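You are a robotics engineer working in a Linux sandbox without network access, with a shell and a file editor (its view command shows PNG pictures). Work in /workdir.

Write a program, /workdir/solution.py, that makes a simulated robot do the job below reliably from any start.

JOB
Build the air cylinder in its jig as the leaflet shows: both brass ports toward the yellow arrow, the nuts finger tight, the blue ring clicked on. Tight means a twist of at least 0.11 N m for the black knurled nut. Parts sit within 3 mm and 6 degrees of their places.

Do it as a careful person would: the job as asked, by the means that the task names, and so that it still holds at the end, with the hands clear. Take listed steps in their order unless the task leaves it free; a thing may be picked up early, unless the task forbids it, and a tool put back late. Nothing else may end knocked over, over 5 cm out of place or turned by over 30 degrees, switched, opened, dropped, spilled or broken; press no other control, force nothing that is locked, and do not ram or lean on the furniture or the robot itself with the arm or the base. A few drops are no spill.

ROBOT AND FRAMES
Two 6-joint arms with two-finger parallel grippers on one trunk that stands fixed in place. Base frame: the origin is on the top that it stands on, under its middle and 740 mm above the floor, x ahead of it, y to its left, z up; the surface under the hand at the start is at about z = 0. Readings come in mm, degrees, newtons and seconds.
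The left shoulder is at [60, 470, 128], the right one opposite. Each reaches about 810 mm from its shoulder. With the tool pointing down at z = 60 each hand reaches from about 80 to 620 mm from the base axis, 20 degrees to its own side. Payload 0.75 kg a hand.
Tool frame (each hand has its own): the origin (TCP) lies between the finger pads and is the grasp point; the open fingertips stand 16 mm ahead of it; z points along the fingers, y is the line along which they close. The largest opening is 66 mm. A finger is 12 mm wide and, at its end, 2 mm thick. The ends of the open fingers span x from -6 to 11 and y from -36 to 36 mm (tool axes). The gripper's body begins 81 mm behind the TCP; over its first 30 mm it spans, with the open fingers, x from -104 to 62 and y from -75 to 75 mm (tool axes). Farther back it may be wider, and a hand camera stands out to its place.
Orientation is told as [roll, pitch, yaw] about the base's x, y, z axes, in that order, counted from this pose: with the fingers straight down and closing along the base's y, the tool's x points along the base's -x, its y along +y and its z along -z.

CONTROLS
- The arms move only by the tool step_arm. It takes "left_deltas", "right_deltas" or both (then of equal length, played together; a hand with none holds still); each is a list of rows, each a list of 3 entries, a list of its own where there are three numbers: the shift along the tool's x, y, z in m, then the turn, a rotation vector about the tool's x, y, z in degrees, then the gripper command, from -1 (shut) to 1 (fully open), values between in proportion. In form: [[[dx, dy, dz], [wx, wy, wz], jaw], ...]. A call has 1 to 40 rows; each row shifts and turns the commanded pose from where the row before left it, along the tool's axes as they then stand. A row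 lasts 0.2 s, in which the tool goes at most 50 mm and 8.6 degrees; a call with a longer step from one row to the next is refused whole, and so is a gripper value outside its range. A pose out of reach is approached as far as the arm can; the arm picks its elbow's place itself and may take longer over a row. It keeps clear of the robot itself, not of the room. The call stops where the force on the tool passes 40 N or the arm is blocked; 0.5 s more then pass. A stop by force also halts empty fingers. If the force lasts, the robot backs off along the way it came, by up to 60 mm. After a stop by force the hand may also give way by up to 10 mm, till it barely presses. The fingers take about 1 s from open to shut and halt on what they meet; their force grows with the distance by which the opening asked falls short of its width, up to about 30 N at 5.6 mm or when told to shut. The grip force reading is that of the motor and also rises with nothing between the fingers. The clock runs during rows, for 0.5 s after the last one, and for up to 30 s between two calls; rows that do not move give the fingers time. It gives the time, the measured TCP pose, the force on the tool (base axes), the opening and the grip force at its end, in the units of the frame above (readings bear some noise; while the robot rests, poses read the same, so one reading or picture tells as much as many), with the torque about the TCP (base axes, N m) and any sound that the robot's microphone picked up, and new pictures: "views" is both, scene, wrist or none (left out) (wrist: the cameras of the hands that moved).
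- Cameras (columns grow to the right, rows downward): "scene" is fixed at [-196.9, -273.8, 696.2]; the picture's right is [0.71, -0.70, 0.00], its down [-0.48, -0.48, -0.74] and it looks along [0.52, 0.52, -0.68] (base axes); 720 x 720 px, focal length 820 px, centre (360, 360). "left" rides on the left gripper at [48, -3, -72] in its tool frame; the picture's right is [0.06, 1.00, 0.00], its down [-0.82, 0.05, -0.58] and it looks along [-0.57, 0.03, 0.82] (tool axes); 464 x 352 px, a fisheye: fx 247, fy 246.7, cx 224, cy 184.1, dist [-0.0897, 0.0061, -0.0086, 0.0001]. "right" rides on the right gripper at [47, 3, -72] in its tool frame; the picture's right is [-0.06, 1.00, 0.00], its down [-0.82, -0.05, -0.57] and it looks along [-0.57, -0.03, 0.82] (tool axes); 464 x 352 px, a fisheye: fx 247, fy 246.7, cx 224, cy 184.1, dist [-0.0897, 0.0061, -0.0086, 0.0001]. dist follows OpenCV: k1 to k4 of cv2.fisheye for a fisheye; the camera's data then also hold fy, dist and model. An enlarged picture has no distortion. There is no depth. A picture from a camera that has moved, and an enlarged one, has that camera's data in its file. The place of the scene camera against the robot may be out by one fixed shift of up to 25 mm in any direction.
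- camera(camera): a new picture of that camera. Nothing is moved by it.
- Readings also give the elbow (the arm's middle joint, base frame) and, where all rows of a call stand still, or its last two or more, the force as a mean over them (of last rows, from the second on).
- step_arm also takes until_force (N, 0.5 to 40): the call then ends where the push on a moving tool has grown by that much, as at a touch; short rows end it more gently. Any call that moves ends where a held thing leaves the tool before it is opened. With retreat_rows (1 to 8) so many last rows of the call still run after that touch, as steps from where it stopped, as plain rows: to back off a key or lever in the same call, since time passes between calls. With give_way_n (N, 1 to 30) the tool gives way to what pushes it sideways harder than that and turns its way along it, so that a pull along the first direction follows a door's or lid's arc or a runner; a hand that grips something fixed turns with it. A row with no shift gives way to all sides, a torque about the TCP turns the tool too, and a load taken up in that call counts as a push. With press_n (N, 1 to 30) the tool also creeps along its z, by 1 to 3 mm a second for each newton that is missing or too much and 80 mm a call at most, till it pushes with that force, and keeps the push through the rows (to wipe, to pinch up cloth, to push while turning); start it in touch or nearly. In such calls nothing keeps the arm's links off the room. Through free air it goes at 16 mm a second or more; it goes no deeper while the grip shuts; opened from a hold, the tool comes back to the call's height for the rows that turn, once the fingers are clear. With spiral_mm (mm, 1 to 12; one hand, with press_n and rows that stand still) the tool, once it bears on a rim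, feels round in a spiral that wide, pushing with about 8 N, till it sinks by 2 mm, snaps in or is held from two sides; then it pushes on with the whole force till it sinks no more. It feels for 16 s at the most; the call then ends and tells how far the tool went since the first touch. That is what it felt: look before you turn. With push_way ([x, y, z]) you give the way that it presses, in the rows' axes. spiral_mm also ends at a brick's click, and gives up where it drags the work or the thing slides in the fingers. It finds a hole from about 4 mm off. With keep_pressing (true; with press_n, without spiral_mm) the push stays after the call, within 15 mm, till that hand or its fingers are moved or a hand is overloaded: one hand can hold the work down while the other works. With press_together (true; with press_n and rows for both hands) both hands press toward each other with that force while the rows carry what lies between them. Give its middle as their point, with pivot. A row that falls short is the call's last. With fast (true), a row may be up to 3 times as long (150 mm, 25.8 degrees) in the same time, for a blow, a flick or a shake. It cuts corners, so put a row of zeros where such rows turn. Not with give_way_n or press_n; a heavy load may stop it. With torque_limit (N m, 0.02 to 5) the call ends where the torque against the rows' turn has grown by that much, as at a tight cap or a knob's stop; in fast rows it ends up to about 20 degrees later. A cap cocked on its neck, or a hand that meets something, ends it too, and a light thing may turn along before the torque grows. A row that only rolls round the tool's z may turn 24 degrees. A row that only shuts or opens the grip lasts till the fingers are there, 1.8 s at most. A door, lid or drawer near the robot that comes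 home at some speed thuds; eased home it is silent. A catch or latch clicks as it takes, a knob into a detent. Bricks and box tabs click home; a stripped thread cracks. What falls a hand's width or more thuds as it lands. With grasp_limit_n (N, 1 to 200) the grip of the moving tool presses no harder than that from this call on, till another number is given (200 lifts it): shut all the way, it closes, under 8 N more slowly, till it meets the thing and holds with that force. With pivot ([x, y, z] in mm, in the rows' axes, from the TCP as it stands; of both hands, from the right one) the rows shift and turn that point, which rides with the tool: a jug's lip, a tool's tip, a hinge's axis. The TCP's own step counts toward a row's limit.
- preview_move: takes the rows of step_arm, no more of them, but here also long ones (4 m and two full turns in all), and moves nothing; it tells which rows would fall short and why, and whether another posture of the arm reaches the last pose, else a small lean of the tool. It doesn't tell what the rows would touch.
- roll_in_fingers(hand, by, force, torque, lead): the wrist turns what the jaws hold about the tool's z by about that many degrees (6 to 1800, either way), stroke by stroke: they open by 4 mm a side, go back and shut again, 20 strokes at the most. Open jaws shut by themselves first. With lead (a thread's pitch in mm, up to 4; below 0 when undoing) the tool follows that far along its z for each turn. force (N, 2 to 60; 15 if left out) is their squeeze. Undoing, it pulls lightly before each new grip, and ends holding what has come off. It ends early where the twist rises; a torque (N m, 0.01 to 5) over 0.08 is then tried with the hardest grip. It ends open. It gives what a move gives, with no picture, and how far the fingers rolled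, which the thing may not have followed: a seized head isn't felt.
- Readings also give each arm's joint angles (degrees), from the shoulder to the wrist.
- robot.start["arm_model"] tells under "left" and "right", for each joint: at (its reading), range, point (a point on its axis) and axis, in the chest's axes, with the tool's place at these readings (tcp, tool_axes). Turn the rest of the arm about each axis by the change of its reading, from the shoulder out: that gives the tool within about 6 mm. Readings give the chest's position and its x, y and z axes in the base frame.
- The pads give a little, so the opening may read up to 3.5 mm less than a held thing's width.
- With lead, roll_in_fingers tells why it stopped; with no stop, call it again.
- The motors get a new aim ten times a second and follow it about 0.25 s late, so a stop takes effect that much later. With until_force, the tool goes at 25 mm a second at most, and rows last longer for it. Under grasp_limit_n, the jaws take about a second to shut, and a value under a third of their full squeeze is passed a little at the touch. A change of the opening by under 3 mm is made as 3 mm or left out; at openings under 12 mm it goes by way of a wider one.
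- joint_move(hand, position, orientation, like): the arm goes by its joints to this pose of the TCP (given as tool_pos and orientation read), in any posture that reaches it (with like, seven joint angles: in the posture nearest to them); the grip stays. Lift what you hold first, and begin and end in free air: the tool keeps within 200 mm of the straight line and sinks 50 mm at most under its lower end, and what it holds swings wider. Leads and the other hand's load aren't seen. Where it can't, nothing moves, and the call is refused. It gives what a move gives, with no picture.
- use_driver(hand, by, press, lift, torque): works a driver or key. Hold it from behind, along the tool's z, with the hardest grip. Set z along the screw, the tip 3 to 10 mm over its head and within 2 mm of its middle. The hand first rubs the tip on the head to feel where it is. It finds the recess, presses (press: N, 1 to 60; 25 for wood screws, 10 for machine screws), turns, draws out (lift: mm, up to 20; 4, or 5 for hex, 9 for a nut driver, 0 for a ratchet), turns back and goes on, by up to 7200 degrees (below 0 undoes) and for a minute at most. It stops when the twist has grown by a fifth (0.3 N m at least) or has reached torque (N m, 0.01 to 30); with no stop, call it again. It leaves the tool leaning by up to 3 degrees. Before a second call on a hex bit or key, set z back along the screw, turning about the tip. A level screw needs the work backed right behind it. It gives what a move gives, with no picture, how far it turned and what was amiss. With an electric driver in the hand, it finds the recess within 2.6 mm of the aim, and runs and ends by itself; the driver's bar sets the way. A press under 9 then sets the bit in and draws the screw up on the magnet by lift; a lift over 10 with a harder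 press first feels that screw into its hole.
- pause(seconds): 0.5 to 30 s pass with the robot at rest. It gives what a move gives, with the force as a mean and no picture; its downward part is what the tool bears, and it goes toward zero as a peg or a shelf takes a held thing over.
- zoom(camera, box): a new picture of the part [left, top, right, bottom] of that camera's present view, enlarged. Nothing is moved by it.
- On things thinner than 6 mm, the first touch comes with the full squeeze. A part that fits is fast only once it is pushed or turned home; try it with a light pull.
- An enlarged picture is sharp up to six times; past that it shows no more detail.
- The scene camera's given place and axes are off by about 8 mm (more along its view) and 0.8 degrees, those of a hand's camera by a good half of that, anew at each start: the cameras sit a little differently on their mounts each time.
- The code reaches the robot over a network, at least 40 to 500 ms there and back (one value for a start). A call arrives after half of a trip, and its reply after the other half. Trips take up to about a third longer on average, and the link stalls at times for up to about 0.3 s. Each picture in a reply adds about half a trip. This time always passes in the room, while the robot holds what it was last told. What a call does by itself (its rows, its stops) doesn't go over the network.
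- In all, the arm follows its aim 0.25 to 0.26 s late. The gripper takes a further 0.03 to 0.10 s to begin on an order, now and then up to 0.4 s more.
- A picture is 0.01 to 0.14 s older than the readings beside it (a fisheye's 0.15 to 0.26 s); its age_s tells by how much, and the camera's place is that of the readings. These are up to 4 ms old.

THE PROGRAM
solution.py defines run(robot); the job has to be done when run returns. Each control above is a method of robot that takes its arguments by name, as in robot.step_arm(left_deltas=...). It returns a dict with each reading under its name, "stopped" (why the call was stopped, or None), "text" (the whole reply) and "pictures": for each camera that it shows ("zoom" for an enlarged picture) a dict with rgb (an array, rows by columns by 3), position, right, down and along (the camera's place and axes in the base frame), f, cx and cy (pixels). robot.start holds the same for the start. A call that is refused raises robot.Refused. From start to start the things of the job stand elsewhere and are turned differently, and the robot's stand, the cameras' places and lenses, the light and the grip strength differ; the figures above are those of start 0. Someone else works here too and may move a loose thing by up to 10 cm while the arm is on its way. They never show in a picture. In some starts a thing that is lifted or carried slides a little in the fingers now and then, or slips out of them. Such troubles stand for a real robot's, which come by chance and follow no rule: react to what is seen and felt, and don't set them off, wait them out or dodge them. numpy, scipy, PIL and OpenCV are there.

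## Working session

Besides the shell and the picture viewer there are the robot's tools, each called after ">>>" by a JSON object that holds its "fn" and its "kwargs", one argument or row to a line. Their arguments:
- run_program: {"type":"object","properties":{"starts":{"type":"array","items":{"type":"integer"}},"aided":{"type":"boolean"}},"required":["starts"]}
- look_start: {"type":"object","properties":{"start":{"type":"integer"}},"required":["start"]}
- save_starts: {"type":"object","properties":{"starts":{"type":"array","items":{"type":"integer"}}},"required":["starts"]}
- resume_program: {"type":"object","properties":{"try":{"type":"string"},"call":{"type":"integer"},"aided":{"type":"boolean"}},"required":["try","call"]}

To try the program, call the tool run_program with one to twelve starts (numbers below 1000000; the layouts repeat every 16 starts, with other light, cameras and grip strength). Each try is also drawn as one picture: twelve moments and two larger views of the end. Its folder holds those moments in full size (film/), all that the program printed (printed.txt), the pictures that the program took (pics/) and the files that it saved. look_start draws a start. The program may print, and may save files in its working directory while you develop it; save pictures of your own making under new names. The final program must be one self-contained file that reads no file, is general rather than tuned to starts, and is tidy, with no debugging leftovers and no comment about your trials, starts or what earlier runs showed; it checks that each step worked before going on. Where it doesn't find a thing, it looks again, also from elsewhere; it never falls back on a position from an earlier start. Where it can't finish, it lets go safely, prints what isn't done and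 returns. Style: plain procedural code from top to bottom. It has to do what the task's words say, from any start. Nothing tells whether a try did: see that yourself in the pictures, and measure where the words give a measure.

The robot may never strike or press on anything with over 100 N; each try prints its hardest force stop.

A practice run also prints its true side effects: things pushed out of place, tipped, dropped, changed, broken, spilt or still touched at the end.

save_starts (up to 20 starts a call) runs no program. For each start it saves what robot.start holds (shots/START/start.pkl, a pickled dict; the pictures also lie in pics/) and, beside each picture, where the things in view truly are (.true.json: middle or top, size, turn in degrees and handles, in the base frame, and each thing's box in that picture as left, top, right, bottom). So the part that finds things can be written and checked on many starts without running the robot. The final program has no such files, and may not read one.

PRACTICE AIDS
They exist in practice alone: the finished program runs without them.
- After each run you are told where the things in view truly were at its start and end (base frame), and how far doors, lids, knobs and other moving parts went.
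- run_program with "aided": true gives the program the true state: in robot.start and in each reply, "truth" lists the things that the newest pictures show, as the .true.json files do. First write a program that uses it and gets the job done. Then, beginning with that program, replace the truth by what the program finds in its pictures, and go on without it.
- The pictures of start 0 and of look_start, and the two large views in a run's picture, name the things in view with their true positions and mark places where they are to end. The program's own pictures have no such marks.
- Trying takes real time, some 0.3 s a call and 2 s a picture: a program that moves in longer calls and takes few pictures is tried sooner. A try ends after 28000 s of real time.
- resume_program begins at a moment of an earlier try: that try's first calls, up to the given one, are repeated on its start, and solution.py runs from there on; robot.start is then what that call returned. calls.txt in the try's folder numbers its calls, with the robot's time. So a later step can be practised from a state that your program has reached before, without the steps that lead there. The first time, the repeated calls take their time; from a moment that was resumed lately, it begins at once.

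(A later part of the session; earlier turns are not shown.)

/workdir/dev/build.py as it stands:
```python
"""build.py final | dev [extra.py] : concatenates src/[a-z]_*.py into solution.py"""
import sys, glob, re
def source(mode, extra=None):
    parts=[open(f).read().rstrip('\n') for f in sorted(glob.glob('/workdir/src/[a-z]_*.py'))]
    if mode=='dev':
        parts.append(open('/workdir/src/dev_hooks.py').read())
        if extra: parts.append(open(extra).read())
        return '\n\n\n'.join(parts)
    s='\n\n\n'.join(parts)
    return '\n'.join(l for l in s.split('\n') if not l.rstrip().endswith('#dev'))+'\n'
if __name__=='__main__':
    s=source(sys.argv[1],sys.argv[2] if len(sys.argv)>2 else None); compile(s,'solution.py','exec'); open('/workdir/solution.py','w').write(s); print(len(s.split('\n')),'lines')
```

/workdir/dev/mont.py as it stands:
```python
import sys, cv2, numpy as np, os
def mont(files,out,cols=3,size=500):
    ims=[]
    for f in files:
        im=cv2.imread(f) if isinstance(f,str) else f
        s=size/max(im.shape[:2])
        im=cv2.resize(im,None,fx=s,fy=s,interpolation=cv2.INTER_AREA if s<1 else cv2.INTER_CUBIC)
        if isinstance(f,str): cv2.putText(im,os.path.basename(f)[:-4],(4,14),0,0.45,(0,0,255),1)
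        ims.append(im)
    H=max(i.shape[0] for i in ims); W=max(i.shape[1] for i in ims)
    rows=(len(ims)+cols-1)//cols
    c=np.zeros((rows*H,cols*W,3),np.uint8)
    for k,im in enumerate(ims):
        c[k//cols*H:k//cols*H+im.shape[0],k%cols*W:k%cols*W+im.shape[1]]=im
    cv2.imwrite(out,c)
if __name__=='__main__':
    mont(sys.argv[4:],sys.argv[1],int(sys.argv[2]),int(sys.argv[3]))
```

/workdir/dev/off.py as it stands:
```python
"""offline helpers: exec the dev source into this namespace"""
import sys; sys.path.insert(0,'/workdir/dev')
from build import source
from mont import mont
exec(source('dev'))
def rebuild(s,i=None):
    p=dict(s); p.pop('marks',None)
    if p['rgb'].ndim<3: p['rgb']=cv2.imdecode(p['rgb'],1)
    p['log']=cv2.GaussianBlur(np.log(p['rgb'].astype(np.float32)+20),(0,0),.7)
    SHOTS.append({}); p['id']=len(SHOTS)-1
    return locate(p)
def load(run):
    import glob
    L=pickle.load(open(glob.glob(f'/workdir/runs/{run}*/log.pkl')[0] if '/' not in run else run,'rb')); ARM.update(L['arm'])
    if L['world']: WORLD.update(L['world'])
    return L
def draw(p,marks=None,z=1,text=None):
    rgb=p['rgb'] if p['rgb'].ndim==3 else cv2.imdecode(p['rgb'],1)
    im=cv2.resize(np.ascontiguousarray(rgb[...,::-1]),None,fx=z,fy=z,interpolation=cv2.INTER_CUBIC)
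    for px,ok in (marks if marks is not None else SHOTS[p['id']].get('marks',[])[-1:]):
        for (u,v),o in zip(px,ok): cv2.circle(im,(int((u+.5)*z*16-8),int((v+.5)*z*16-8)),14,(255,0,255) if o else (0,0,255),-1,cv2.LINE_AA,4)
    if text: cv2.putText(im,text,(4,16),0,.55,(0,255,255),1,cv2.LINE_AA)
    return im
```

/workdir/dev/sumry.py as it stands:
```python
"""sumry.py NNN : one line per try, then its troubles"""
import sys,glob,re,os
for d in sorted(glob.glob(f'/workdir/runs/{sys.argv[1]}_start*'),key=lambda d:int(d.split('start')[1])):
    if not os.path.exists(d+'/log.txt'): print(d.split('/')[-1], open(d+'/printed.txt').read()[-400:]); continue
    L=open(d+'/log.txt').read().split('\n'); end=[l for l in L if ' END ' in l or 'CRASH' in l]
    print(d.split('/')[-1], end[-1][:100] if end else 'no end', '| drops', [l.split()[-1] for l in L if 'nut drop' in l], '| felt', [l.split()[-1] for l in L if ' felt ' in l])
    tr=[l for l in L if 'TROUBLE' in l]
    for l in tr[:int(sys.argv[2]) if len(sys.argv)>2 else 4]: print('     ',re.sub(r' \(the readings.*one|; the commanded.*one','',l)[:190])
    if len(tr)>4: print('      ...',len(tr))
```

>>> {"fn": "run_program", "kwargs": {
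  "starts": [21,22,30,31,24,27,28,32,36,39,51,34],
  "aided": true
}}

```text
start 21: the program ran to its end; ended at 1731 s after 676 calls; force stops 0; side effects: none; picture: runs/033_start21/film.png
truly, at the start (base frame, mm): tie-rod end cap middle [305.0, 418.0, 60.0], turned -106.0 degrees; cylinder barrel middle [426.0, 3.0, 32.0], turned 33.0 degrees; piston middle [245.0, -70.0, 62.0], turned 10.0 degrees; front cap middle [347.0, -117.0, 16.0], turned -36.0 degrees; black knurled nut middle [319.0, 112.0, 8.0], turned 29.0 degrees; black knurled nut middle [445.0, 216.0, 8.0], turned 88.0 degrees; black knurled nut middle [133.0, 258.0, 8.0], turned -80.0 degrees; black knurled nut middle [362.0, 64.0, 8.0], turned 95.0 degrees; blue wiper ring middle [391.0, -199.0, 5.0], turned -93.0 degrees; leaflet middle [594.0, -19.0, 133.0], turned -96.0 degrees; brass knurled nut middle [318.0, -285.0, 14.0], turned 90.0 degrees; nut block middle [253.0, 280.0, 5.0], turned -90.0 degrees; brass knurled nut middle [278.0, -285.0, 14.0], turned 90.0 degrees; nut block middle [278.0, -285.0, 5.0], turned -90.0 degrees; brass knurled nut middle [238.0, -285.0, 14.0], turned 90.0 degrees; studded hub middle [257.0, -383.0, 25.0], turned -76.0 degrees
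truly, at the end (base frame, mm): tie-rod end cap middle [252.0, 35.0, 70.0], turned -92.0 degrees; cylinder barrel middle [253.0, 35.0, 66.0], turned -12.0 degrees; piston middle [253.0, 35.0, 101.0], turned 43.0 degrees; front cap middle [252.0, 36.0, 109.0], turned -92.0 degrees; black knurled nut middle [230.0, 14.0, 130.0], turned 151.0 degrees; black knurled nut middle [274.0, 12.0, 130.0], turned 58.0 degrees; black knurled nut middle [276.0, 56.0, 130.0], turned -163.0 degrees; black knurled nut middle [232.0, 58.0, 130.0], turned 64.0 degrees; blue wiper ring middle [253.0, 36.0, 130.0], turned -50.0 degrees; studded hub middle [257.0, -383.0, 25.0], turned -76.0 degrees; brass knurled nut middle [278.0, -285.0, 14.0], turned 90.0 degrees; brass knurled nut middle [238.0, -285.0, 14.0], turned 90.0 degrees; bushed flex ring middle [368.0, -395.0, 7.0], turned -65.0 degrees; brass knurled nut middle [318.0, -285.0, 14.0], turned 90.0 degrees; nut block middle [278.0, -285.0, 5.0], turned -90.0 degrees; nut block middle [253.0, 280.0, 5.0], turned -90.0 degrees
The cylinder is built.

start 22: the program ran to its end; ended at 1953 s after 756 calls; force stops 0; side effects: none; picture: runs/033_start22/film.png
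truly, at the start (base frame, mm): tie-rod end cap middle [382.0, 37.0, 60.0], turned 50.0 degrees; cylinder barrel middle [364.0, -134.0, 32.0], turned -162.0 degrees; piston middle [256.0, 133.0, 62.0], turned 178.0 degrees; front cap middle [108.0, 74.0, 16.0], turned 164.0 degrees; black knurled nut middle [104.0, 227.0, 8.0], turned -69.0 degrees; black knurled nut middle [143.0, 356.0, 8.0], turned 26.0 degrees; black knurled nut middle [366.0, 267.0, 8.0], turned 69.0 degrees; black knurled nut middle [546.0, 233.0, 8.0], turned -11.0 degrees; blue wiper ring middle [127.0, -45.0, 5.0], turned 10.0 degrees; leaflet middle [546.0, -34.0, 133.0], turned -87.0 degrees; brass knurled nut middle [278.0, -285.0, 14.0], turned 90.0 degrees; brass knurled nut middle [318.0, -285.0, 14.0], turned 90.0 degrees; brass knurled nut middle [238.0, -285.0, 14.0], turned 90.0 degrees; nut block middle [253.0, 280.0, 5.0], turned -90.0 degrees; nut block middle [278.0, -285.0, 5.0], turned -90.0 degrees; studded hub middle [257.0, -383.0, 25.0], turned -76.0 degrees
truly, at the end (base frame, mm): tie-rod end cap middle [251.0, 35.0, 70.0], turned -91.0 degrees; cylinder barrel middle [253.0, 35.0, 66.0], turned -120.0 degrees; piston middle [252.0, 35.0, 101.0], turned -169.0 degrees; front cap middle [251.0, 35.0, 109.0], turned -92.0 degrees; black knurled nut middle [232.0, 58.0, 130.0], turned -77.0 degrees; black knurled nut middle [230.0, 14.0, 130.0], turned -35.0 degrees; black knurled nut middle [276.0, 57.0, 130.0], turned -59.0 degrees; black knurled nut middle [274.0, 13.0, 130.0], turned -90.0 degrees; blue wiper ring middle [252.0, 35.0, 130.0], turned -8.0 degrees; studded hub middle [257.0, -383.0, 25.0], turned -76.0 degrees; brass knurled nut middle [278.0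, -285.0, 14.0], turned 90.0 degrees; brass knurled nut middle [238.0, -285.0, 14.0], turned 90.0 degrees; brass knurled nut middle [318.0, -285.0, 14.0], turned 90.0 degrees; nut block middle [278.0, -285.0, 5.0], turned -90.0 degrees; bushed flex ring middle [368.0, -395.0, 7.0], turned -65.0 degrees; nut block middle [253.0, 280.0, 5.0], turned -90.0 degrees
Mishap: the right hand was stopped in row 8 (right hand): the held thing left the tool; the commanded pose is now the measured one.
Mishap: the left hand was stopped in row 15 (left hand): the held thing left the tool; the commanded pose is now the measured one.
The cylinder is built.

start 30: the program ran to its end; ended at 1750 s after 666 calls; force stops 0; side effects: none; picture: runs/033_start30/film.png
truly, at the start (base frame, mm): tie-rod end cap middle [186.0, 172.0, 60.0], turned -178.0 degrees; cylinder barrel middle [288.0, 35.0, 32.0], turned 0.0 degrees; piston middle [365.0, 90.0, 62.0], turned 128.0 degrees; front cap middle [304.0, -104.0, 16.0], turned -154.0 degrees; black knurled nut middle [137.0, 114.0, 8.0], turned 158.0 degrees; black knurled nut middle [281.0, 358.0, 8.0], turned 120.0 degrees; black knurled nut middle [106.0, 238.0, 8.0], turned 167.0 degrees; black knurled nut middle [258.0, 211.0, 8.0], turned -78.0 degrees; blue wiper ring middle [193.0, -68.0, 5.0], turned -28.0 degrees; leaflet middle [545.0, 28.0, 133.0], turned -95.0 degrees; nut block middle [203.0, 280.0, 5.0], turned -90.0 degrees; brass knurled nut middle [268.0, -285.0, 14.0], turned 90.0 degrees; brass knurled nut middle [228.0, -285.0, 14.0], turned 90.0 degrees; nut block middle [228.0, -285.0, 5.0], turned -90.0 degrees; brass knurled nut middle [188.0, -285.0, 14.0], turned 90.0 degrees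; studded hub middle [207.0, -383.0, 25.0], turned -76.0 degrees
truly, at the end (base frame, mm): tie-rod end cap middle [201.0, 35.0, 70.0], turned -92.0 degrees; cylinder barrel middle [203.0, 35.0, 66.0], turned 59.0 degrees; piston middle [203.0, 35.0, 101.0], turned 82.0 degrees; front cap middle [201.0, 35.0, 109.0], turned -91.0 degrees; black knurled nut middle [226.0, 56.0, 130.0], turned -56.0 degrees; black knurled nut middle [180.0, 14.0, 130.0], turned -9.0 degrees; black knurled nut middle [182.0, 58.0, 130.0], turned -178.0 degrees; black knurled nut middle [224.0, 12.0, 130.0], turned -115.0 degrees; blue wiper ring middle [203.0, 35.0, 130.0], turned -45.0 degrees; studded hub middle [207.0, -383.0, 25.0], turned -76.0 degrees; bushed flex ring middle [318.0, -395.0, 7.0], turned -65.0 degrees; brass knurled nut middle [268.0, -285.0, 14.0], turned 90.0 degrees; brass knurled nut middle [228.0, -285.0, 14.0], turned 90.0 degrees; brass knurled nut middle [188.0, -285.0, 14.0], turned 90.0 degrees; nut block middle [228.0, -285.0, 5.0], turned -90.0 degrees; nut block middle [203.0, 280.0, 5.0], turned -90.0 degrees
Mishap: the nut is not where it was.
The cylinder is built.

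start 31: the program ran to its end; ended at 1832 s after 730 calls; force stops 0; side effects: none; picture: runs/033_start31/film.png
truly, at the start (base frame, mm): tie-rod end cap middle [115.0, 281.0, 60.0], turned 92.0 degrees; cylinder barrel middle [168.0, -235.0, 32.0], turned 64.0 degrees; piston middle [333.0, 30.0, 62.0], turned 166.0 degrees; front cap middle [195.0, -133.0, 16.0], turned 60.0 degrees; black knurled nut middle [407.0, 361.0, 8.0], turned -65.0 degrees; black knurled nut middle [363.0, 131.0, 8.0], turned 55.0 degrees; black knurled nut middle [222.0, 193.0, 8.0], turned 75.0 degrees; black knurled nut middle [195.0, 423.0, 8.0], turned 103.0 degrees; blue wiper ring middle [193.0, 116.0, 5.0], turned 58.0 degrees; leaflet middle [528.0, 24.0, 133.0], turned -82.0 degrees; nut block middle [253.0, 280.0, 5.0], turned -90.0 degrees; brass knurled nut middle [278.0, -285.0, 14.0], turned 90.0 degrees; brass knurled nut middle [318.0, -285.0, 14.0], turned 90.0 degrees; brass knurled nut middle [238.0, -285.0, 14.0], turned 90.0 degrees; nut block middle [278.0, -285.0, 5.0], turned -90.0 degrees; studded hub middle [257.0, -383.0, 25.0], turned -76.0 degrees
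truly, at the end (base frame, mm): tie-rod end cap middle [251.0, 35.0, 70.0], turned -92.0 degrees; cylinder barrel middle [253.0, 35.0, 66.0], turned 90.0 degrees; piston middle [253.0, 35.0, 101.0], turned 159.0 degrees; front cap middle [252.0, 35.0, 109.0], turned -92.0 degrees; black knurled nut middle [274.0, 12.0, 130.0], turned -113.0 degrees; black knurled nut middle [230.0, 14.0, 130.0], turned -43.0 degrees; black knurled nut middle [232.0, 58.0, 130.0], turned -28.0 degrees; black knurled nut middle [276.0, 56.0, 130.0], turned -87.0 degrees; blue wiper ring middle [253.0, 35.0, 130.0], turned 41.0 degrees; studded hub middle [257.0, -383.0, 25.0], turned -76.0 degrees; brass knurled nut middle [278.0, -285.0, 14.0], turned 90.0 degrees; brass knurled nut middle [238.0, -285.0, 14.0], turned 90.0 degrees; bushed flex ring middle [368.0, -395.0, 7.0], turned -65.0 degrees; brass knurled nut middle [318.0, -285.0, 14.0], turned 90.0 degrees; nut block middle [278.0, -285.0, 5.0], turned -90.0 degrees; nut block middle [253.0, 280.0, 5.0], turned -90.0 degrees
Mishap: the nut is not where it was.
The cylinder is built.

start 24: the program ran to its end; ended at 1756 s after 683 calls; force stops 0; side effects: none; picture: runs/033_start24/film.png
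truly, at the start (base frame, mm): tie-rod end cap middle [223.0, 182.0, 60.0], turned -42.0 degrees; cylinder barrel middle [394.0, 17.0, 32.0], turned 160.0 degrees; piston middle [492.0, 306.0, 62.0], turned -76.0 degrees; front cap middle [302.0, -106.0, 16.0], turned 64.0 degrees; black knurled nut middle [254.0, 443.0, 8.0], turned -31.0 degrees; black knurled nut middle [140.0, 1.0, 8.0], turned -159.0 degrees; black knurled nut middle [143.0, 320.0, 8.0], turned 11.0 degrees; black knurled nut middle [355.0, 348.0, 8.0], turned -70.0 degrees; blue wiper ring middle [173.0, -121.0, 5.0], turned 55.0 degrees; leaflet middle [588.0, -60.0, 133.0], turned -99.0 degrees; nut block middle [253.0, 280.0, 5.0], turned -90.0 degrees; brass knurled nut middle [278.0, -285.0, 14.0], turned 90.0 degrees; brass knurled nut middle [318.0, -285.0, 14.0], turned 90.0 degrees; brass knurled nut middle [238.0, -285.0, 14.0], turned 90.0 degrees; nut block middle [278.0, -285.0, 5.0], turned -90.0 degrees; studded hub middle [257.0, -383.0, 25.0], turned -76.0 degrees
truly, at the end (base frame, mm): tie-rod end cap middle [252.0, 35.0, 70.0], turned -92.0 degrees; cylinder barrel middle [253.0, 35.0, 66.0], turned 127.0 degrees; piston middle [253.0, 35.0, 101.0], turned -151.0 degrees; front cap middle [251.0, 36.0, 109.0], turned -92.0 degrees; black knurled nut middle [276.0, 56.0, 130.0], turned -173.0 degrees; black knurled nut middle [230.0, 14.0, 130.0], turned 85.0 degrees; black knurled nut middle [274.0, 12.0, 130.0], turned -40.0 degrees; black knurled nut middle [232.0, 58.0, 130.0], turned -94.0 degrees; blue wiper ring middle [253.0, 36.0, 130.0], turned 37.0 degrees; studded hub middle [257.0, -383.0, 25.0], turned -76.0 degrees; brass knurled nut middle [278.0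, -285.0, 14.0], turned 90.0 degrees; brass knurled nut middle [238.0, -285.0, 14.0], turned 90.0 degrees; bushed flex ring middle [368.0, -395.0, 7.0], turned -65.0 degrees; brass knurled nut middle [318.0, -285.0, 14.0], turned 90.0 degrees; nut block middle [278.0, -285.0, 5.0], turned -90.0 degrees; nut block middle [253.0, 280.0, 5.0], turned -90.0 degrees
The cylinder is built.

start 27: the program ran to its end; ended at 612 s after 400 calls; force stops 0; side effects: none; picture: runs/033_start27/film.png
truly, at the start (base frame, mm): tie-rod end cap middle [390.0, -46.0, 60.0], turned -67.0 degrees; cylinder barrel middle [293.0, -156.0, 32.0], turned -13.0 degrees; piston middle [223.0, 388.0, 62.0], turned -66.0 degrees; front cap middle [176.0, -132.0, 16.0], turned 76.0 degrees; black knurled nut middle [261.0, 159.0, 8.0], turned 28.0 degrees; black knurled nut middle [155.0, 42.0, 8.0], turned -130.0 degrees; black knurled nut middle [142.0, 106.0, 8.0], turned -159.0 degrees; black knurled nut middle [361.0, 134.0, 8.0], turned 113.0 degrees; blue wiper ring middle [396.0, 89.0, 5.0], turned 130.0 degrees; bushed flex ring middle [368.0, -395.0, 7.0], turned -65.0 degrees; leaflet middle [587.0, -525.0, 133.0], turned -90.0 degrees; studded hub middle [257.0, -383.0, 25.0], turned -76.0 degrees; brass knurled nut middle [318.0, -285.0, 14.0], turned 90.0 degrees; brass knurled nut middle [278.0, -285.0, 14.0], turned 90.0 degrees; nut block middle [278.0, -285.0, 5.0], turned -90.0 degrees; brass knurled nut middle [238.0, -285.0, 14.0], turned 90.0 degrees
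truly, at the end (base frame, mm): tie-rod end cap middle [252.0, 35.0, 70.0], turned -90.0 degrees; cylinder barrel middle [330.0, -202.0, 23.0], turned 44.0 degrees; piston middle [223.0, 388.0, 62.0], turned -66.0 degrees; front cap middle [176.0, -132.0, 16.0], turned 76.0 degrees; black knurled nut middle [261.0, 159.0, 8.0], turned 28.0 degrees; black knurled nut middle [155.0, 42.0, 8.0], turned -130.0 degrees; black knurled nut middle [142.0, 106.0, 8.0], turned -159.0 degrees; black knurled nut middle [361.0, 134.0, 8.0], turned 113.0 degrees; blue wiper ring middle [396.0, 89.0, 5.0], turned 130.0 degrees; studded hub middle [257.0, -383.0, 25.0], turned -76.0 degrees; brass knurled nut middle [238.0, -285.0, 14.0], turned 90.0 degrees; brass knurled nut middle [278.0, -285.0, 14.0], turned 90.0 degrees; brass knurled nut middle [318.0, -285.0, 14.0], turned 90.0 degrees; bushed flex ring middle [368.0, -395.0, 7.0], turned -65.0 degrees; nut block middle [278.0, -285.0, 5.0], turned -90.0 degrees; nut block middle [253.0, 280.0, 5.0], turned -90.0 degrees
Mishap: the right hand was stopped in row 6 (right hand): the held thing left the tool; the commanded pose is now the measured one.
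Mishap: the right hand was stopped in row 5 (right hand): the held thing left the tool; the commanded pose is now the measured one.
Mishap: the barrel is nowhere to be seen.
Mishap: the barrel is nowhere to be seen.
Mishap: the barrel is nowhere to be seen.
Mishap: the barrel is nowhere to be seen.
Mishap: the barrel is nowhere to be seen.
Mishap: the barrel is nowhere to be seen.
Mishap: the barrel is nowhere to be seen.
Giving up: the same step has failed again and again.
Not done: barrel, piston, front cap, nut, nut, nut, nut, ring.

start 28: the program ran to its end; ended at 1707 s after 672 calls; force stops 0; side effects: none; picture: runs/033_start28/film.png
truly, at the start (base frame, mm): tie-rod end cap middle [291.0, 154.0, 60.0], turned 58.0 degrees; cylinder barrel middle [368.0, -19.0, 32.0], turned 115.0 degrees; piston middle [84.0, 77.0, 62.0], turned 102.0 degrees; front cap middle [427.0, 88.0, 16.0], turned 72.0 degrees; black knurled nut middle [346.0, 45.0, 8.0], turned -144.0 degrees; black knurled nut middle [305.0, -66.0, 8.0], turned 44.0 degrees; black knurled nut middle [180.0, 266.0, 8.0], turned -38.0 degrees; black knurled nut middle [185.0, 205.0, 8.0], turned 11.0 degrees; blue wiper ring middle [192.0, -166.0, 5.0], turned 44.0 degrees; nut block middle [253.0, 280.0, 5.0], turned -90.0 degrees; brass knurled nut middle [278.0, -285.0, 14.0], turned 90.0 degrees; brass knurled nut middle [318.0, -285.0, 14.0], turned 90.0 degrees; brass knurled nut middle [238.0, -285.0, 14.0], turned 90.0 degrees; nut block middle [278.0, -285.0, 5.0], turned -90.0 degrees; leaflet middle [602.0, 57.0, 133.0], turned -84.0 degrees; studded hub middle [257.0, -383.0, 25.0], turned -76.0 degrees
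truly, at the end (base frame, mm): tie-rod end cap middle [251.0, 35.0, 70.0], turned -91.0 degrees; cylinder barrel middle [253.0, 35.0, 66.0], turned 83.0 degrees; piston middle [253.0, 35.0, 101.0], turned 107.0 degrees; front cap middle [252.0, 35.0, 109.0], turned -92.0 degrees; black knurled nut middle [231.0, 58.0, 130.0], turned -172.0 degrees; black knurled nut middle [230.0, 14.0, 130.0], turned -11.0 degrees; black knurled nut middle [275.0, 57.0, 130.0], turned 164.0 degrees; black knurled nut middle [274.0, 13.0, 130.0], turned -4.0 degrees; blue wiper ring middle [253.0, 35.0, 130.0], turned 56.0 degrees; studded hub middle [257.0, -383.0, 25.0], turned -76.0 degrees; brass knurled nut middle [278.0, -285.0, 14.0], turned 90.0 degrees; brass knurled nut middle [238.0, -285.0, 14.0], turned 90.0 degrees; brass knurled nut middle [318.0, -285.0, 14.0], turned 90.0 degrees; bushed flex ring middle [368.0, -395.0, 7.0], turned -65.0 degrees; nut block middle [278.0, -285.0, 5.0], turned -90.0 degrees; nut block middle [253.0, 280.0, 5.0], turned -90.0 degrees
The cylinder is built.

start 32: the program ran to its end; ended at 1717 s after 660 calls; force stops 0; side effects: none; picture: runs/033_start32/film.png
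truly, at the start (base frame, mm): tie-rod end cap middle [321.0, 376.0, 60.0], turned -72.0 degrees; cylinder barrel middle [154.0, 11.0, 32.0], turned -69.0 degrees; piston middle [241.0, -60.0, 62.0], turned 74.0 degrees; front cap middle [366.0, -167.0, 16.0], turned -13.0 degrees; black knurled nut middle [240.0, 175.0, 8.0], turned -83.0 degrees; black knurled nut middle [406.0, -61.0, 8.0], turned -136.0 degrees; black knurled nut middle [361.0, 196.0, 8.0], turned -135.0 degrees; black knurled nut middle [122.0, 78.0, 8.0], turned 98.0 degrees; blue wiper ring middle [81.0, 86.0, 5.0], turned 83.0 degrees; bushed flex ring middle [368.0, -395.0, 7.0], turned -65.0 degrees; leaflet middle [587.0, -525.0, 133.0], turned -90.0 degrees; studded hub middle [257.0, -383.0, 25.0], turned -76.0 degrees; brass knurled nut middle [318.0, -285.0, 14.0], turned 90.0 degrees; brass knurled nut middle [278.0, -285.0, 14.0], turned 90.0 degrees; nut block middle [278.0, -285.0, 5.0], turned -90.0 degrees; brass knurled nut middle [238.0, -285.0, 14.0], turned 90.0 degrees
truly, at the end (base frame, mm): tie-rod end cap middle [251.0, 35.0, 70.0], turned -91.0 degrees; cylinder barrel middle [253.0, 35.0, 66.0], turned -81.0 degrees; piston middle [254.0, 35.0, 101.0], turned 105.0 degrees; front cap middle [252.0, 35.0, 109.0], turned -92.0 degrees; black knurled nut middle [274.0, 13.0, 130.0], turned -122.0 degrees; black knurled nut middle [276.0, 57.0, 130.0], turned -154.0 degrees; black knurled nut middle [232.0, 58.0, 130.0], turned -142.0 degrees; black knurled nut middle [230.0, 14.0, 130.0], turned 105.0 degrees; blue wiper ring middle [253.0, 35.0, 130.0], turned 82.0 degrees; studded hub middle [257.0, -383.0, 25.0], turned -76.0 degrees; brass knurled nut middle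 [278.0, -285.0, 14.0], turned 90.0 degrees; bushed flex ring middle [368.0, -395.0, 7.0], turned -65.0 degrees; brass knurled nut middle [238.0, -285.0, 14.0], turned 90.0 degrees; brass knurled nut middle [318.0, -285.0, 14.0], turned 90.0 degrees; nut block middle [278.0, -285.0, 5.0], turned -90.0 degrees; nut block middle [253.0, 280.0, 5.0], turned -90.0 degrees
The cylinder is built.

start 36: the program ran to its end; ended at 1871 s after 698 calls; force stops 0; side effects: none; picture: runs/033_start36/film.png
truly, at the start (base frame, mm): tie-rod end cap middle [239.0, 139.0, 60.0], turned -2.0 degrees; cylinder barrel middle [101.0, 36.0, 32.0], turned 33.0 degrees; piston middle [92.0, 228.0, 62.0], turned -56.0 degrees; front cap middle [314.0, -144.0, 16.0], turned 33.0 degrees; black knurled nut middle [338.0, 288.0, 8.0], turned -171.0 degrees; black knurled nut middle [374.0, 287.0, 8.0], turned -6.0 degrees; black knurled nut middle [356.0, 231.0, 8.0], turned -52.0 degrees; black knurled nut middle [321.0, 328.0, 8.0], turned 63.0 degrees; blue wiper ring middle [148.0, -84.0, 5.0], turned -143.0 degrees; leaflet middle [537.0, -525.0, 133.0], turned -90.0 degrees; bushed flex ring middle [318.0, -395.0, 7.0], turned -65.0 degrees; studded hub middle [207.0, -383.0, 25.0], turned -76.0 degrees; brass knurled nut middle [268.0, -285.0, 14.0], turned 90.0 degrees; nut block middle [203.0, 280.0, 5.0], turned -90.0 degrees; brass knurled nut middle [228.0, -285.0, 14.0], turned 90.0 degrees; nut block middle [228.0, -285.0, 5.0], turned -90.0 degrees
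truly, at the end (base frame, mm): tie-rod end cap middle [202.0, 35.0, 70.0], turned -92.0 degrees; cylinder barrel middle [203.0, 35.0, 66.0], turned -42.0 degrees; piston middle [203.0, 35.0, 101.0], turned -58.0 degrees; front cap middle [202.0, 35.0, 109.0], turned -92.0 degrees; black knurled nut middle [180.0, 14.0, 130.0], turned -13.0 degrees; black knurled nut middle [224.0, 12.0, 130.0], turned 75.0 degrees; black knurled nut middle [226.0, 56.0, 130.0], turned -165.0 degrees; black knurled nut middle [182.0, 58.0, 130.0], turned 38.0 degrees; blue wiper ring middle [203.0, 35.0, 130.0], turned -144.0 degrees; studded hub middle [207.0, -383.0, 25.0], turned -76.0 degrees; bushed flex ring middle [318.0, -395.0, 7.0], turned -65.0 degrees; brass knurled nut middle [268.0, -285.0, 14.0], turned 90.0 degrees; brass knurled nut middle [228.0, -285.0, 14.0], turned 90.0 degrees; brass knurled nut middle [188.0, -285.0, 14.0], turned 90.0 degrees; nut block middle [228.0, -285.0, 5.0], turned -90.0 degrees; nut block middle [203.0, 280.0, 5.0], turned -90.0 degrees
Mishap: the nut is not where it was.
The cylinder is built.

start 39: the program ran to its end; ended at 1802 s after 730 calls; force stops 0; side effects: none; picture: runs/033_start39/film.png
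truly, at the start (base frame, mm): tie-rod end cap middle [375.0, -86.0, 60.0], turned 74.0 degrees; cylinder barrel middle [396.0, 26.0, 32.0], turned 87.0 degrees; piston middle [256.0, 422.0, 62.0], turned 103.0 degrees; front cap middle [269.0, -126.0, 16.0], turned -148.0 degrees; black knurled nut middle [108.0, 30.0, 8.0], turned -127.0 degrees; black knurled nut middle [92.0, 192.0, 8.0], turned -178.0 degrees; black knurled nut middle [237.0, 104.0, 8.0], turned -35.0 degrees; black knurled nut middle [347.0, 288.0, 8.0], turned 36.0 degrees; blue wiper ring middle [491.0, 64.0, 5.0], turned -58.0 degrees; nut block middle [253.0, 280.0, 5.0], turned -90.0 degrees; brass knurled nut middle [278.0, -285.0, 14.0], turned 90.0 degrees; brass knurled nut middle [318.0, -285.0, 14.0], turned 90.0 degrees; brass knurled nut middle [238.0, -285.0, 14.0], turned 90.0 degrees; nut block middle [278.0, -285.0, 5.0], turned -90.0 degrees; leaflet middle [632.0, -20.0, 133.0], turned -89.0 degrees; studded hub middle [257.0, -383.0, 25.0], turned -76.0 degrees
truly, at the end (base frame, mm): tie-rod end cap middle [251.0, 35.0, 70.0], turned -92.0 degrees; cylinder barrel middle [253.0, 35.0, 66.0], turned 57.0 degrees; piston middle [253.0, 35.0, 101.0], turned 30.0 degrees; front cap middle [252.0, 35.0, 109.0], turned -92.0 degrees; black knurled nut middle [230.0, 14.0, 130.0], turned -166.0 degrees; black knurled nut middle [274.0, 12.0, 130.0], turned 160.0 degrees; black knurled nut middle [232.0, 58.0, 130.0], turned -1.0 degrees; black knurled nut middle [276.0, 56.0, 130.0], turned -92.0 degrees; blue wiper ring middle [253.0, 35.0, 130.0], turned 3.0 degrees; studded hub middle [257.0, -383.0, 25.0], turned -76.0 degrees; brass knurled nut middle [278.0, -285.0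, 14.0], turned 90.0 degrees; brass knurled nut middle [238.0, -285.0, 14.0], turned 90.0 degrees; bushed flex ring middle [368.0, -395.0, 7.0], turned -65.0 degrees; brass knurled nut middle [318.0, -285.0, 14.0], turned 90.0 degrees; nut block middle [278.0, -285.0, 5.0], turned -90.0 degrees; nut block middle [253.0, 280.0, 5.0], turned -90.0 degrees
Mishap: the left hand was stopped in row 5 (left hand): the held thing left the tool; the commanded pose is now the measured one.
The cylinder is built.

start 51: the program ran to its end; ended at 1617 s after 628 calls; force stops 0; side effects: none; picture: runs/033_start51/film.png
truly, at the start (base frame, mm): tie-rod end cap middle [50.0, -95.0, 60.0], turned -76.0 degrees; cylinder barrel middle [146.0, -66.0, 32.0], turned -156.0 degrees; piston middle [375.0, 186.0, 62.0], turned 143.0 degrees; front cap middle [325.0, 88.0, 16.0], turned 35.0 degrees; black knurled nut middle [248.0, -60.0, 8.0], turned -88.0 degrees; black knurled nut middle [108.0, 15.0, 8.0], turned -84.0 degrees; black knurled nut middle [368.0, 274.0, 8.0], turned -26.0 degrees; black knurled nut middle [174.0, 145.0, 8.0], turned -128.0 degrees; blue wiper ring middle [226.0, 190.0, 5.0], turned 2.0 degrees; leaflet middle [536.0, -51.0, 133.0], turned -91.0 degrees; nut block middle [203.0, 280.0, 5.0], turned -90.0 degrees; brass knurled nut middle [268.0, -285.0, 14.0], turned 90.0 degrees; brass knurled nut middle [228.0, -285.0, 14.0], turned 90.0 degrees; nut block middle [228.0, -285.0, 5.0], turned -90.0 degrees; brass knurled nut middle [188.0, -285.0, 14.0], turned 90.0 degrees; bushed flex ring middle [318.0, -395.0, 7.0], turned -65.0 degrees
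truly, at the end (base frame, mm): tie-rod end cap middle [202.0, 35.0, 70.0], turned -92.0 degrees; cylinder barrel middle [203.0, 35.0, 66.0], turned -156.0 degrees; piston middle [204.0, 35.0, 101.0], turned 99.0 degrees; front cap middle [202.0, 35.0, 109.0], turned -92.0 degrees; black knurled nut middle [182.0, 58.0, 130.0], turned -44.0 degrees; black knurled nut middle [180.0, 14.0, 130.0], turned 143.0 degrees; black knurled nut middle [226.0, 56.0, 130.0], turned -147.0 degrees; black knurled nut middle [224.0, 12.0, 130.0], turned 143.0 degrees; blue wiper ring middle [204.0, 35.0, 130.0], turned -29.0 degrees; studded hub middle [207.0, -383.0, 25.0], turned -76.0 degrees; bushed flex ring middle [318.0, -395.0, 7.0], turned -65.0 degrees; brass knurled nut middle [268.0, -285.0, 14.0], turned 90.0 degrees; brass knurled nut middle [228.0, -285.0, 14.0], turned 90.0 degrees; brass knurled nut middle [188.0, -285.0, 14.0], turned 90.0 degrees; nut block middle [228.0, -285.0, 5.0], turned -90.0 degrees; nut block middle [203.0, 280.0, 5.0], turned -90.0 degrees
The cylinder is built.

start 34: the program ran to its end; ended at 1768 s after 707 calls; force stops 0; side effects: none; picture: runs/033_start34/film.png
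truly, at the start (base frame, mm): tie-rod end cap middle [394.0, 220.0, 60.0], turned -134.0 degrees; cylinder barrel middle [173.0, 113.0, 32.0], turned -168.0 degrees; piston middle [392.0, 404.0, 62.0], turned -84.0 degrees; front cap middle [354.0, 53.0, 16.0], turned 61.0 degrees; black knurled nut middle [315.0, 479.0, 8.0], turned 116.0 degrees; black knurled nut middle [240.0, -26.0, 8.0], turned -25.0 degrees; black knurled nut middle [452.0, 390.0, 8.0], turned -122.0 degrees; black knurled nut middle [436.0, 85.0, 8.0], turned 119.0 degrees; blue wiper ring middle [360.0, -72.0, 5.0], turned 165.0 degrees; leaflet middle [587.0, -475.0, 133.0], turned -90.0 degrees; bushed flex ring middle [368.0, -345.0, 7.0], turned -65.0 degrees; studded hub middle [257.0, -333.0, 25.0], turned -76.0 degrees; nut block middle [253.0, 330.0, 5.0], turned -90.0 degrees; drilled hub middle [239.0, -612.0, 14.0], turned -110.0 degrees; brass knurled nut middle [318.0, -235.0, 14.0], turned 90.0 degrees; brass knurled nut middle [278.0, -235.0, 14.0], turned 90.0 degrees
truly, at the end (base frame, mm): tie-rod end cap middle [251.0, 85.0, 70.0], turned -92.0 degrees; cylinder barrel middle [253.0, 85.0, 66.0], turned 145.0 degrees; piston middle [253.0, 85.0, 101.0], turned -115.0 degrees; front cap middle [252.0, 85.0, 109.0], turned -91.0 degrees; black knurled nut middle [276.0, 106.0, 130.0], turned -40.0 degrees; black knurled nut middle [232.0, 108.0, 130.0], turned -6.0 degrees; black knurled nut middle [230.0, 64.0, 130.0], turned -7.0 degrees; black knurled nut middle [274.0, 62.0, 130.0], turned 79.0 degrees; blue wiper ring middle [253.0, 85.0, 130.0], turned 133.0 degrees; studded hub middle [257.0, -333.0, 25.0], turned -76.0 degrees; nut block middle [253.0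, 330.0, 5.0], turned -90.0 degrees; bushed flex ring middle [368.0, -345.0, 7.0], turned -65.0 degrees; brass knurled nut middle [238.0, -235.0, 14.0], turned 90.0 degrees; brass knurled nut middle [278.0, -235.0, 14.0], turned 90.0 degrees; brass knurled nut middle [318.0, -235.0, 14.0], turned 90.0 degrees; nut block middle [278.0, -235.0, 5.0], turned -90.0 degrees
Mishap: the left hand was stopped in row 12 (left hand): the held thing left the tool; the commanded pose is now the measured one.
Mishap: the left hand was stopped in row 28 (left hand): the held thing left the tool; the commanded pose is now the measured one.
The cylinder is built.
```

```bash
cd /workdir && cp -r src /workdir/dev/src_033 && python3 dev/sumry.py 033 3 && for s in 22 27 39 34; do echo "== $s"; grep -B3 -A2 "TROUBLE.*left the tool" runs/033_start$s/log.txt | grep -v "TROUBLE" | sed 's/ left joints.*\(heard[^|]*\).*/ \1/; s/ right joints.*\(heard[^|]*\).*/ \1/; s/ [a-z]* joints allow.*//' | cut -c1-330; done
```

```text
033_start21 [1731] END [] cpu 136 | drops ['2.07', '1.92', '1.88', '1.57'] | felt []
033_start22 [1953] END [] cpu 159 | drops ['1.9', '2.02', '1.72', '2.15'] | felt []
      [249] TROUBLE pick barrel | the right hand was stopped in row 8 (right hand): the held thing left the tool | call 101
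      [1042] TROUBLE insert nut | the left hand was stopped in row 15 (left hand): the held thing left the tool | call 369
033_start24 [1756] END [] cpu 145 | drops ['0.84', '1.92', '2.07', '2.15', '1.53'] | felt []
033_start27 [611] END ['barrel', 'piston', 'front cap', 'nut', 'nut', 'nut', 'nut', 'ring'] cpu 156 | drops [] | felt []
      [172] TROUBLE insert end cap | the right hand was stopped in row 6 (right hand): the held thing left the tool | call 76
      [268] TROUBLE insert barrel | the right hand was stopped in row 5 (right hand): the held thing left the tool | call 122
      [307] TROUBLE search barrel | the barrel is nowhere to be seen | call 160
      ... 9
033_start28 [1707] END [] cpu 145 | drops ['1.93', '1.86', '1.67', '1.81'] | felt []
033_start30 [1750] END [] cpu 144 | drops ['1.59', '1.95', '1.89', '1.69'] | felt []
      [816] TROUBLE pick nut | the nut is not where it was | call 273
033_start31 [1832] END [] cpu 151 | drops ['2.02', '1.94', '1.85', '0.3', '1.83'] | felt []
      [500] TROUBLE pick nut | the nut is not where it was | call 206
033_start32 [1717] END [] cpu 143 | drops ['1.69', '1.99', '2.01', '1.74'] | felt []
033_start34 [1767] END [] cpu 169 | drops ['2.32', '1.8', '2.11', '2.14'] | felt []
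      [224] TROUBLE insert end cap | the left hand was stopped in row 12 (left hand): the held thing left the tool | call 101
      [911] TROUBLE insert nut | the left hand was stopped in row 28 (left hand): the held thing left the tool | call 336
033_start36 [1871] END [] cpu 160 | drops ['1.87', '2.0', '1.83', '1.73'] | felt []
      [894] TROUBLE pick nut | the nut is not where it was | call 302
033_start39 [1802] END [] cpu 153 | drops ['1.23', '2.93', '1.97', '1.95', '1.62'] | felt []
      [424] TROUBLE insert front cap | the left hand was stopped in row 5 (left hand): the held thing left the tool | call 182
033_start51 [1616] END [] cpu 147 | drops ['1.18', '2.22', '2.04', '1.86', '1.78'] | felt []
== 22
[244]    settle right 4 [-0.72 -0.44 -0.33]
[246] picked barrel gap 44.9 in hand [-1.   0.  -0.1] grip 32.6
[249]    call right {} F [-1.0, -1.0, -0.1] gap 0.0 [ 361.8 -140.2   83.8]
[249]    TRUTH [('cap', 251, 35, 70, -90, 0), ('barrel', 367, -134, 32, -160, 0), ('piston', 256, 133, 62, 178, 0), ('cap', 108, 74, 16, 164, 0), ('nut', 104, 227, 8, -69, 0), ('nut', 143, 356, 8, 26, 0), ('nut', 366, 267, 8, 69, 0), ('nut', 546, 233, 8, -11, 0), ('ring', 127, -45, 5, 10, 0)]
[256]    travel right [ 362. -200.  250.] top 183.0 room 93.0 routes 1
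--
[1035] picked nut gap 14.9 in hand [-0.4  0.   0. ] grip 32.8
[1038]    travel left [228.   5. 164.] top 207.0 room 28.1 routes 12
[1042]    call left {} F [-0.4, -0.4, -2.4] gap 0.0 [270.6 151.7 205. ] heard: thud 
[1042]    TRUTH [('cap', 252, 35, 70, -90, 0), ('barrel', 253, 35, 66, -118, 0), ('piston', 253, 35, 101, -168, 0), ('cap', 251, 35, 109, -90, 0), ('nut', 232, 57, 130, -33, 0), ('nut', 266, 154, 9, 84, 2), ('nut', 366, 267, 8, 69, 0), ('nut', 275, 13, 130, 18, 0), ('ring', 127, -45, 5, 10, 0)]
[1050]    travel left [270.  83. 250.] top 229.0 room 66.6 routes 1
== 27
[167] picked end cap gap 49.1 in hand [-1.2  0.  -0.7] grip 32.4
[170]    travel right [240.  34. 104.] top 119.0 room 30.9 routes 3
[172]    call right {} F [3.6, 4.0, 1.9] gap 0.0 [356.6 -40.1 120. ]
[172]    TRUTH [('cap', 365, -53, 62, -68, 4), ('barrel', 293, -156, 32, -13, 0), ('piston', 223, 388, 62, -66, 0), ('cap', 176, -132, 16, 76, 0), ('nut', 261, 159, 8, 28, 0), ('nut', 155, 42, 8, -130, 0), ('nut', 142, 106, 8, -159, 0), ('nut', 361, 134, 8, 113, 0), ('ring', 396, 89, 5, 130, 0)]
[179]    travel right [376. -96. 250.] top 189.0 room 85.0 routes 1
--
[262] picked barrel gap 45.0 in hand [-0.6  0.   0.4] grip 32.9
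[265]    travel right [261.  34. 210.] top 221.0 room 28.4 routes 10
[268]    call right {} F [0.1, 0.6, -1.7] gap 0.0 [ 296.6 -157.5  143.8]
[268]    TRUTH [('cap', 252, 35, 70, -90, 0), ('barrel', 330, -202, 23, 44, 90), ('piston', 223, 388, 62, -66, 0), ('cap', 176, -132, 16, 76, 0), ('nut', 261, 159, 8, 28, 0), ('nut', 155, 42, 8, -130, 0), ('nut', 142, 106, 8, -159, 0), ('nut', 361, 134, 8, 113, 0), ('ring', 396, 89, 5, 130, 0)]
[274]    travel right [ 296. -217.  250.] top 208.0 room 108.5 routes 1
== 39
[418] picked front cap gap 57.5 in hand [-1.3  0.  -0.7] grip 33.0
[421]    travel left [245.  36. 202.] top 209.0 room 28.3 routes 12
[424]    call left {} F [1.9, -1.6, 0.8] gap 0.0 [ 264.  -122.4  104.7]
[424]    TRUTH [('cap', 251, 36, 70, -90, 0), ('barrel', 252, 36, 66, 59, 0), ('piston', 252, 36, 101, 32, 0), ('cap', 279, -92, 16, -137, 0), ('nut', 108, 30, 8, -127, 0), ('nut', 92, 192, 8, -178, 0), ('nut', 267, 178, 8, -4, 0), ('nut', 347, 288, 8, 36, 0), ('ring', 491, 64, 5, -58, 0)]
[431]    travel left [280. 430. 240.] top 202.0 room 22.8 routes 6
== 34
[217] picked end cap gap 49.1 in hand [0.3 0.  0.5] grip 32.6
[220]    travel left [241.  81. 105.] top 137.0 room 28.8 routes 4
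[224]    call left {} F [-0.1, 1.0, -0.4] gap 0.0 [301.8 136.4 138.4]
[224]    TRUTH [('cap', 340, 185, 60, -116, 0), ('barrel', 173, 113, 32, -168, 0), ('piston', 392, 404, 62, -84, 0), ('cap', 354, 53, 16, 61, 0), ('nut', 315, 479, 8, 116, 0), ('nut', 240, -26, 8, -25, 0), ('nut', 452, 390, 8, -122, 0), ('nut', 436, 85, 8, 119, 0), ('ring', 360, -72, 5, 165, 0)]
[231]    travel left [321.  60. 250.] top 199.0 room 89.2 routes 1
--
[900] picked nut gap 14.8 in hand [0.1 0.  1.1] grip 33.1
[903]    travel left [237.  57. 165.] top 209.0 room 29.0 routes 12
[911]    call left {} F [-1.2, 1.7, -0.9] gap 0.0 [330.7 190.4 211.2] heard: thud 
[911]    TRUTH [('cap', 251, 85, 70, -91, 0), ('barrel', 253, 85, 66, 146, 0), ('piston', 252, 85, 101, -114, 0), ('cap', 251, 85, 109, -91, 0), ('nut', 315, 479, 8, 116, 0), ('nut', 231, 108, 130, 110, 0), ('nut', 336, 236, 8, 154, 0), ('nut', 274, 63, 130, 127, 0), ('ring', 360, -72, 5, 165, 0)]
[918]    travel left [331. 123. 250.] top 238.0 room 74.2 routes 1
```

```bash
cd /workdir
export OMP_NUM_THREADS=1; python3 - <<'E'
exec(open('/workdir/dev/off.py').read())
L=load('/workdir/runs/033_start27/log.pkl')
print([(i,s['tag'],round(s['t'])) for i,s in enumerate(L['shots']) if s['tag']=='search barrel'][:8])
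E
```

```text
[(57, 'search barrel', 278), (58, 'search barrel', 278), (59, 'search barrel', 278), (60, 'search barrel', 282), (61, 'search barrel', 282), (62, 'search barrel', 282), (63, 'search barrel', 287), (64, 'search barrel', 287)]
```

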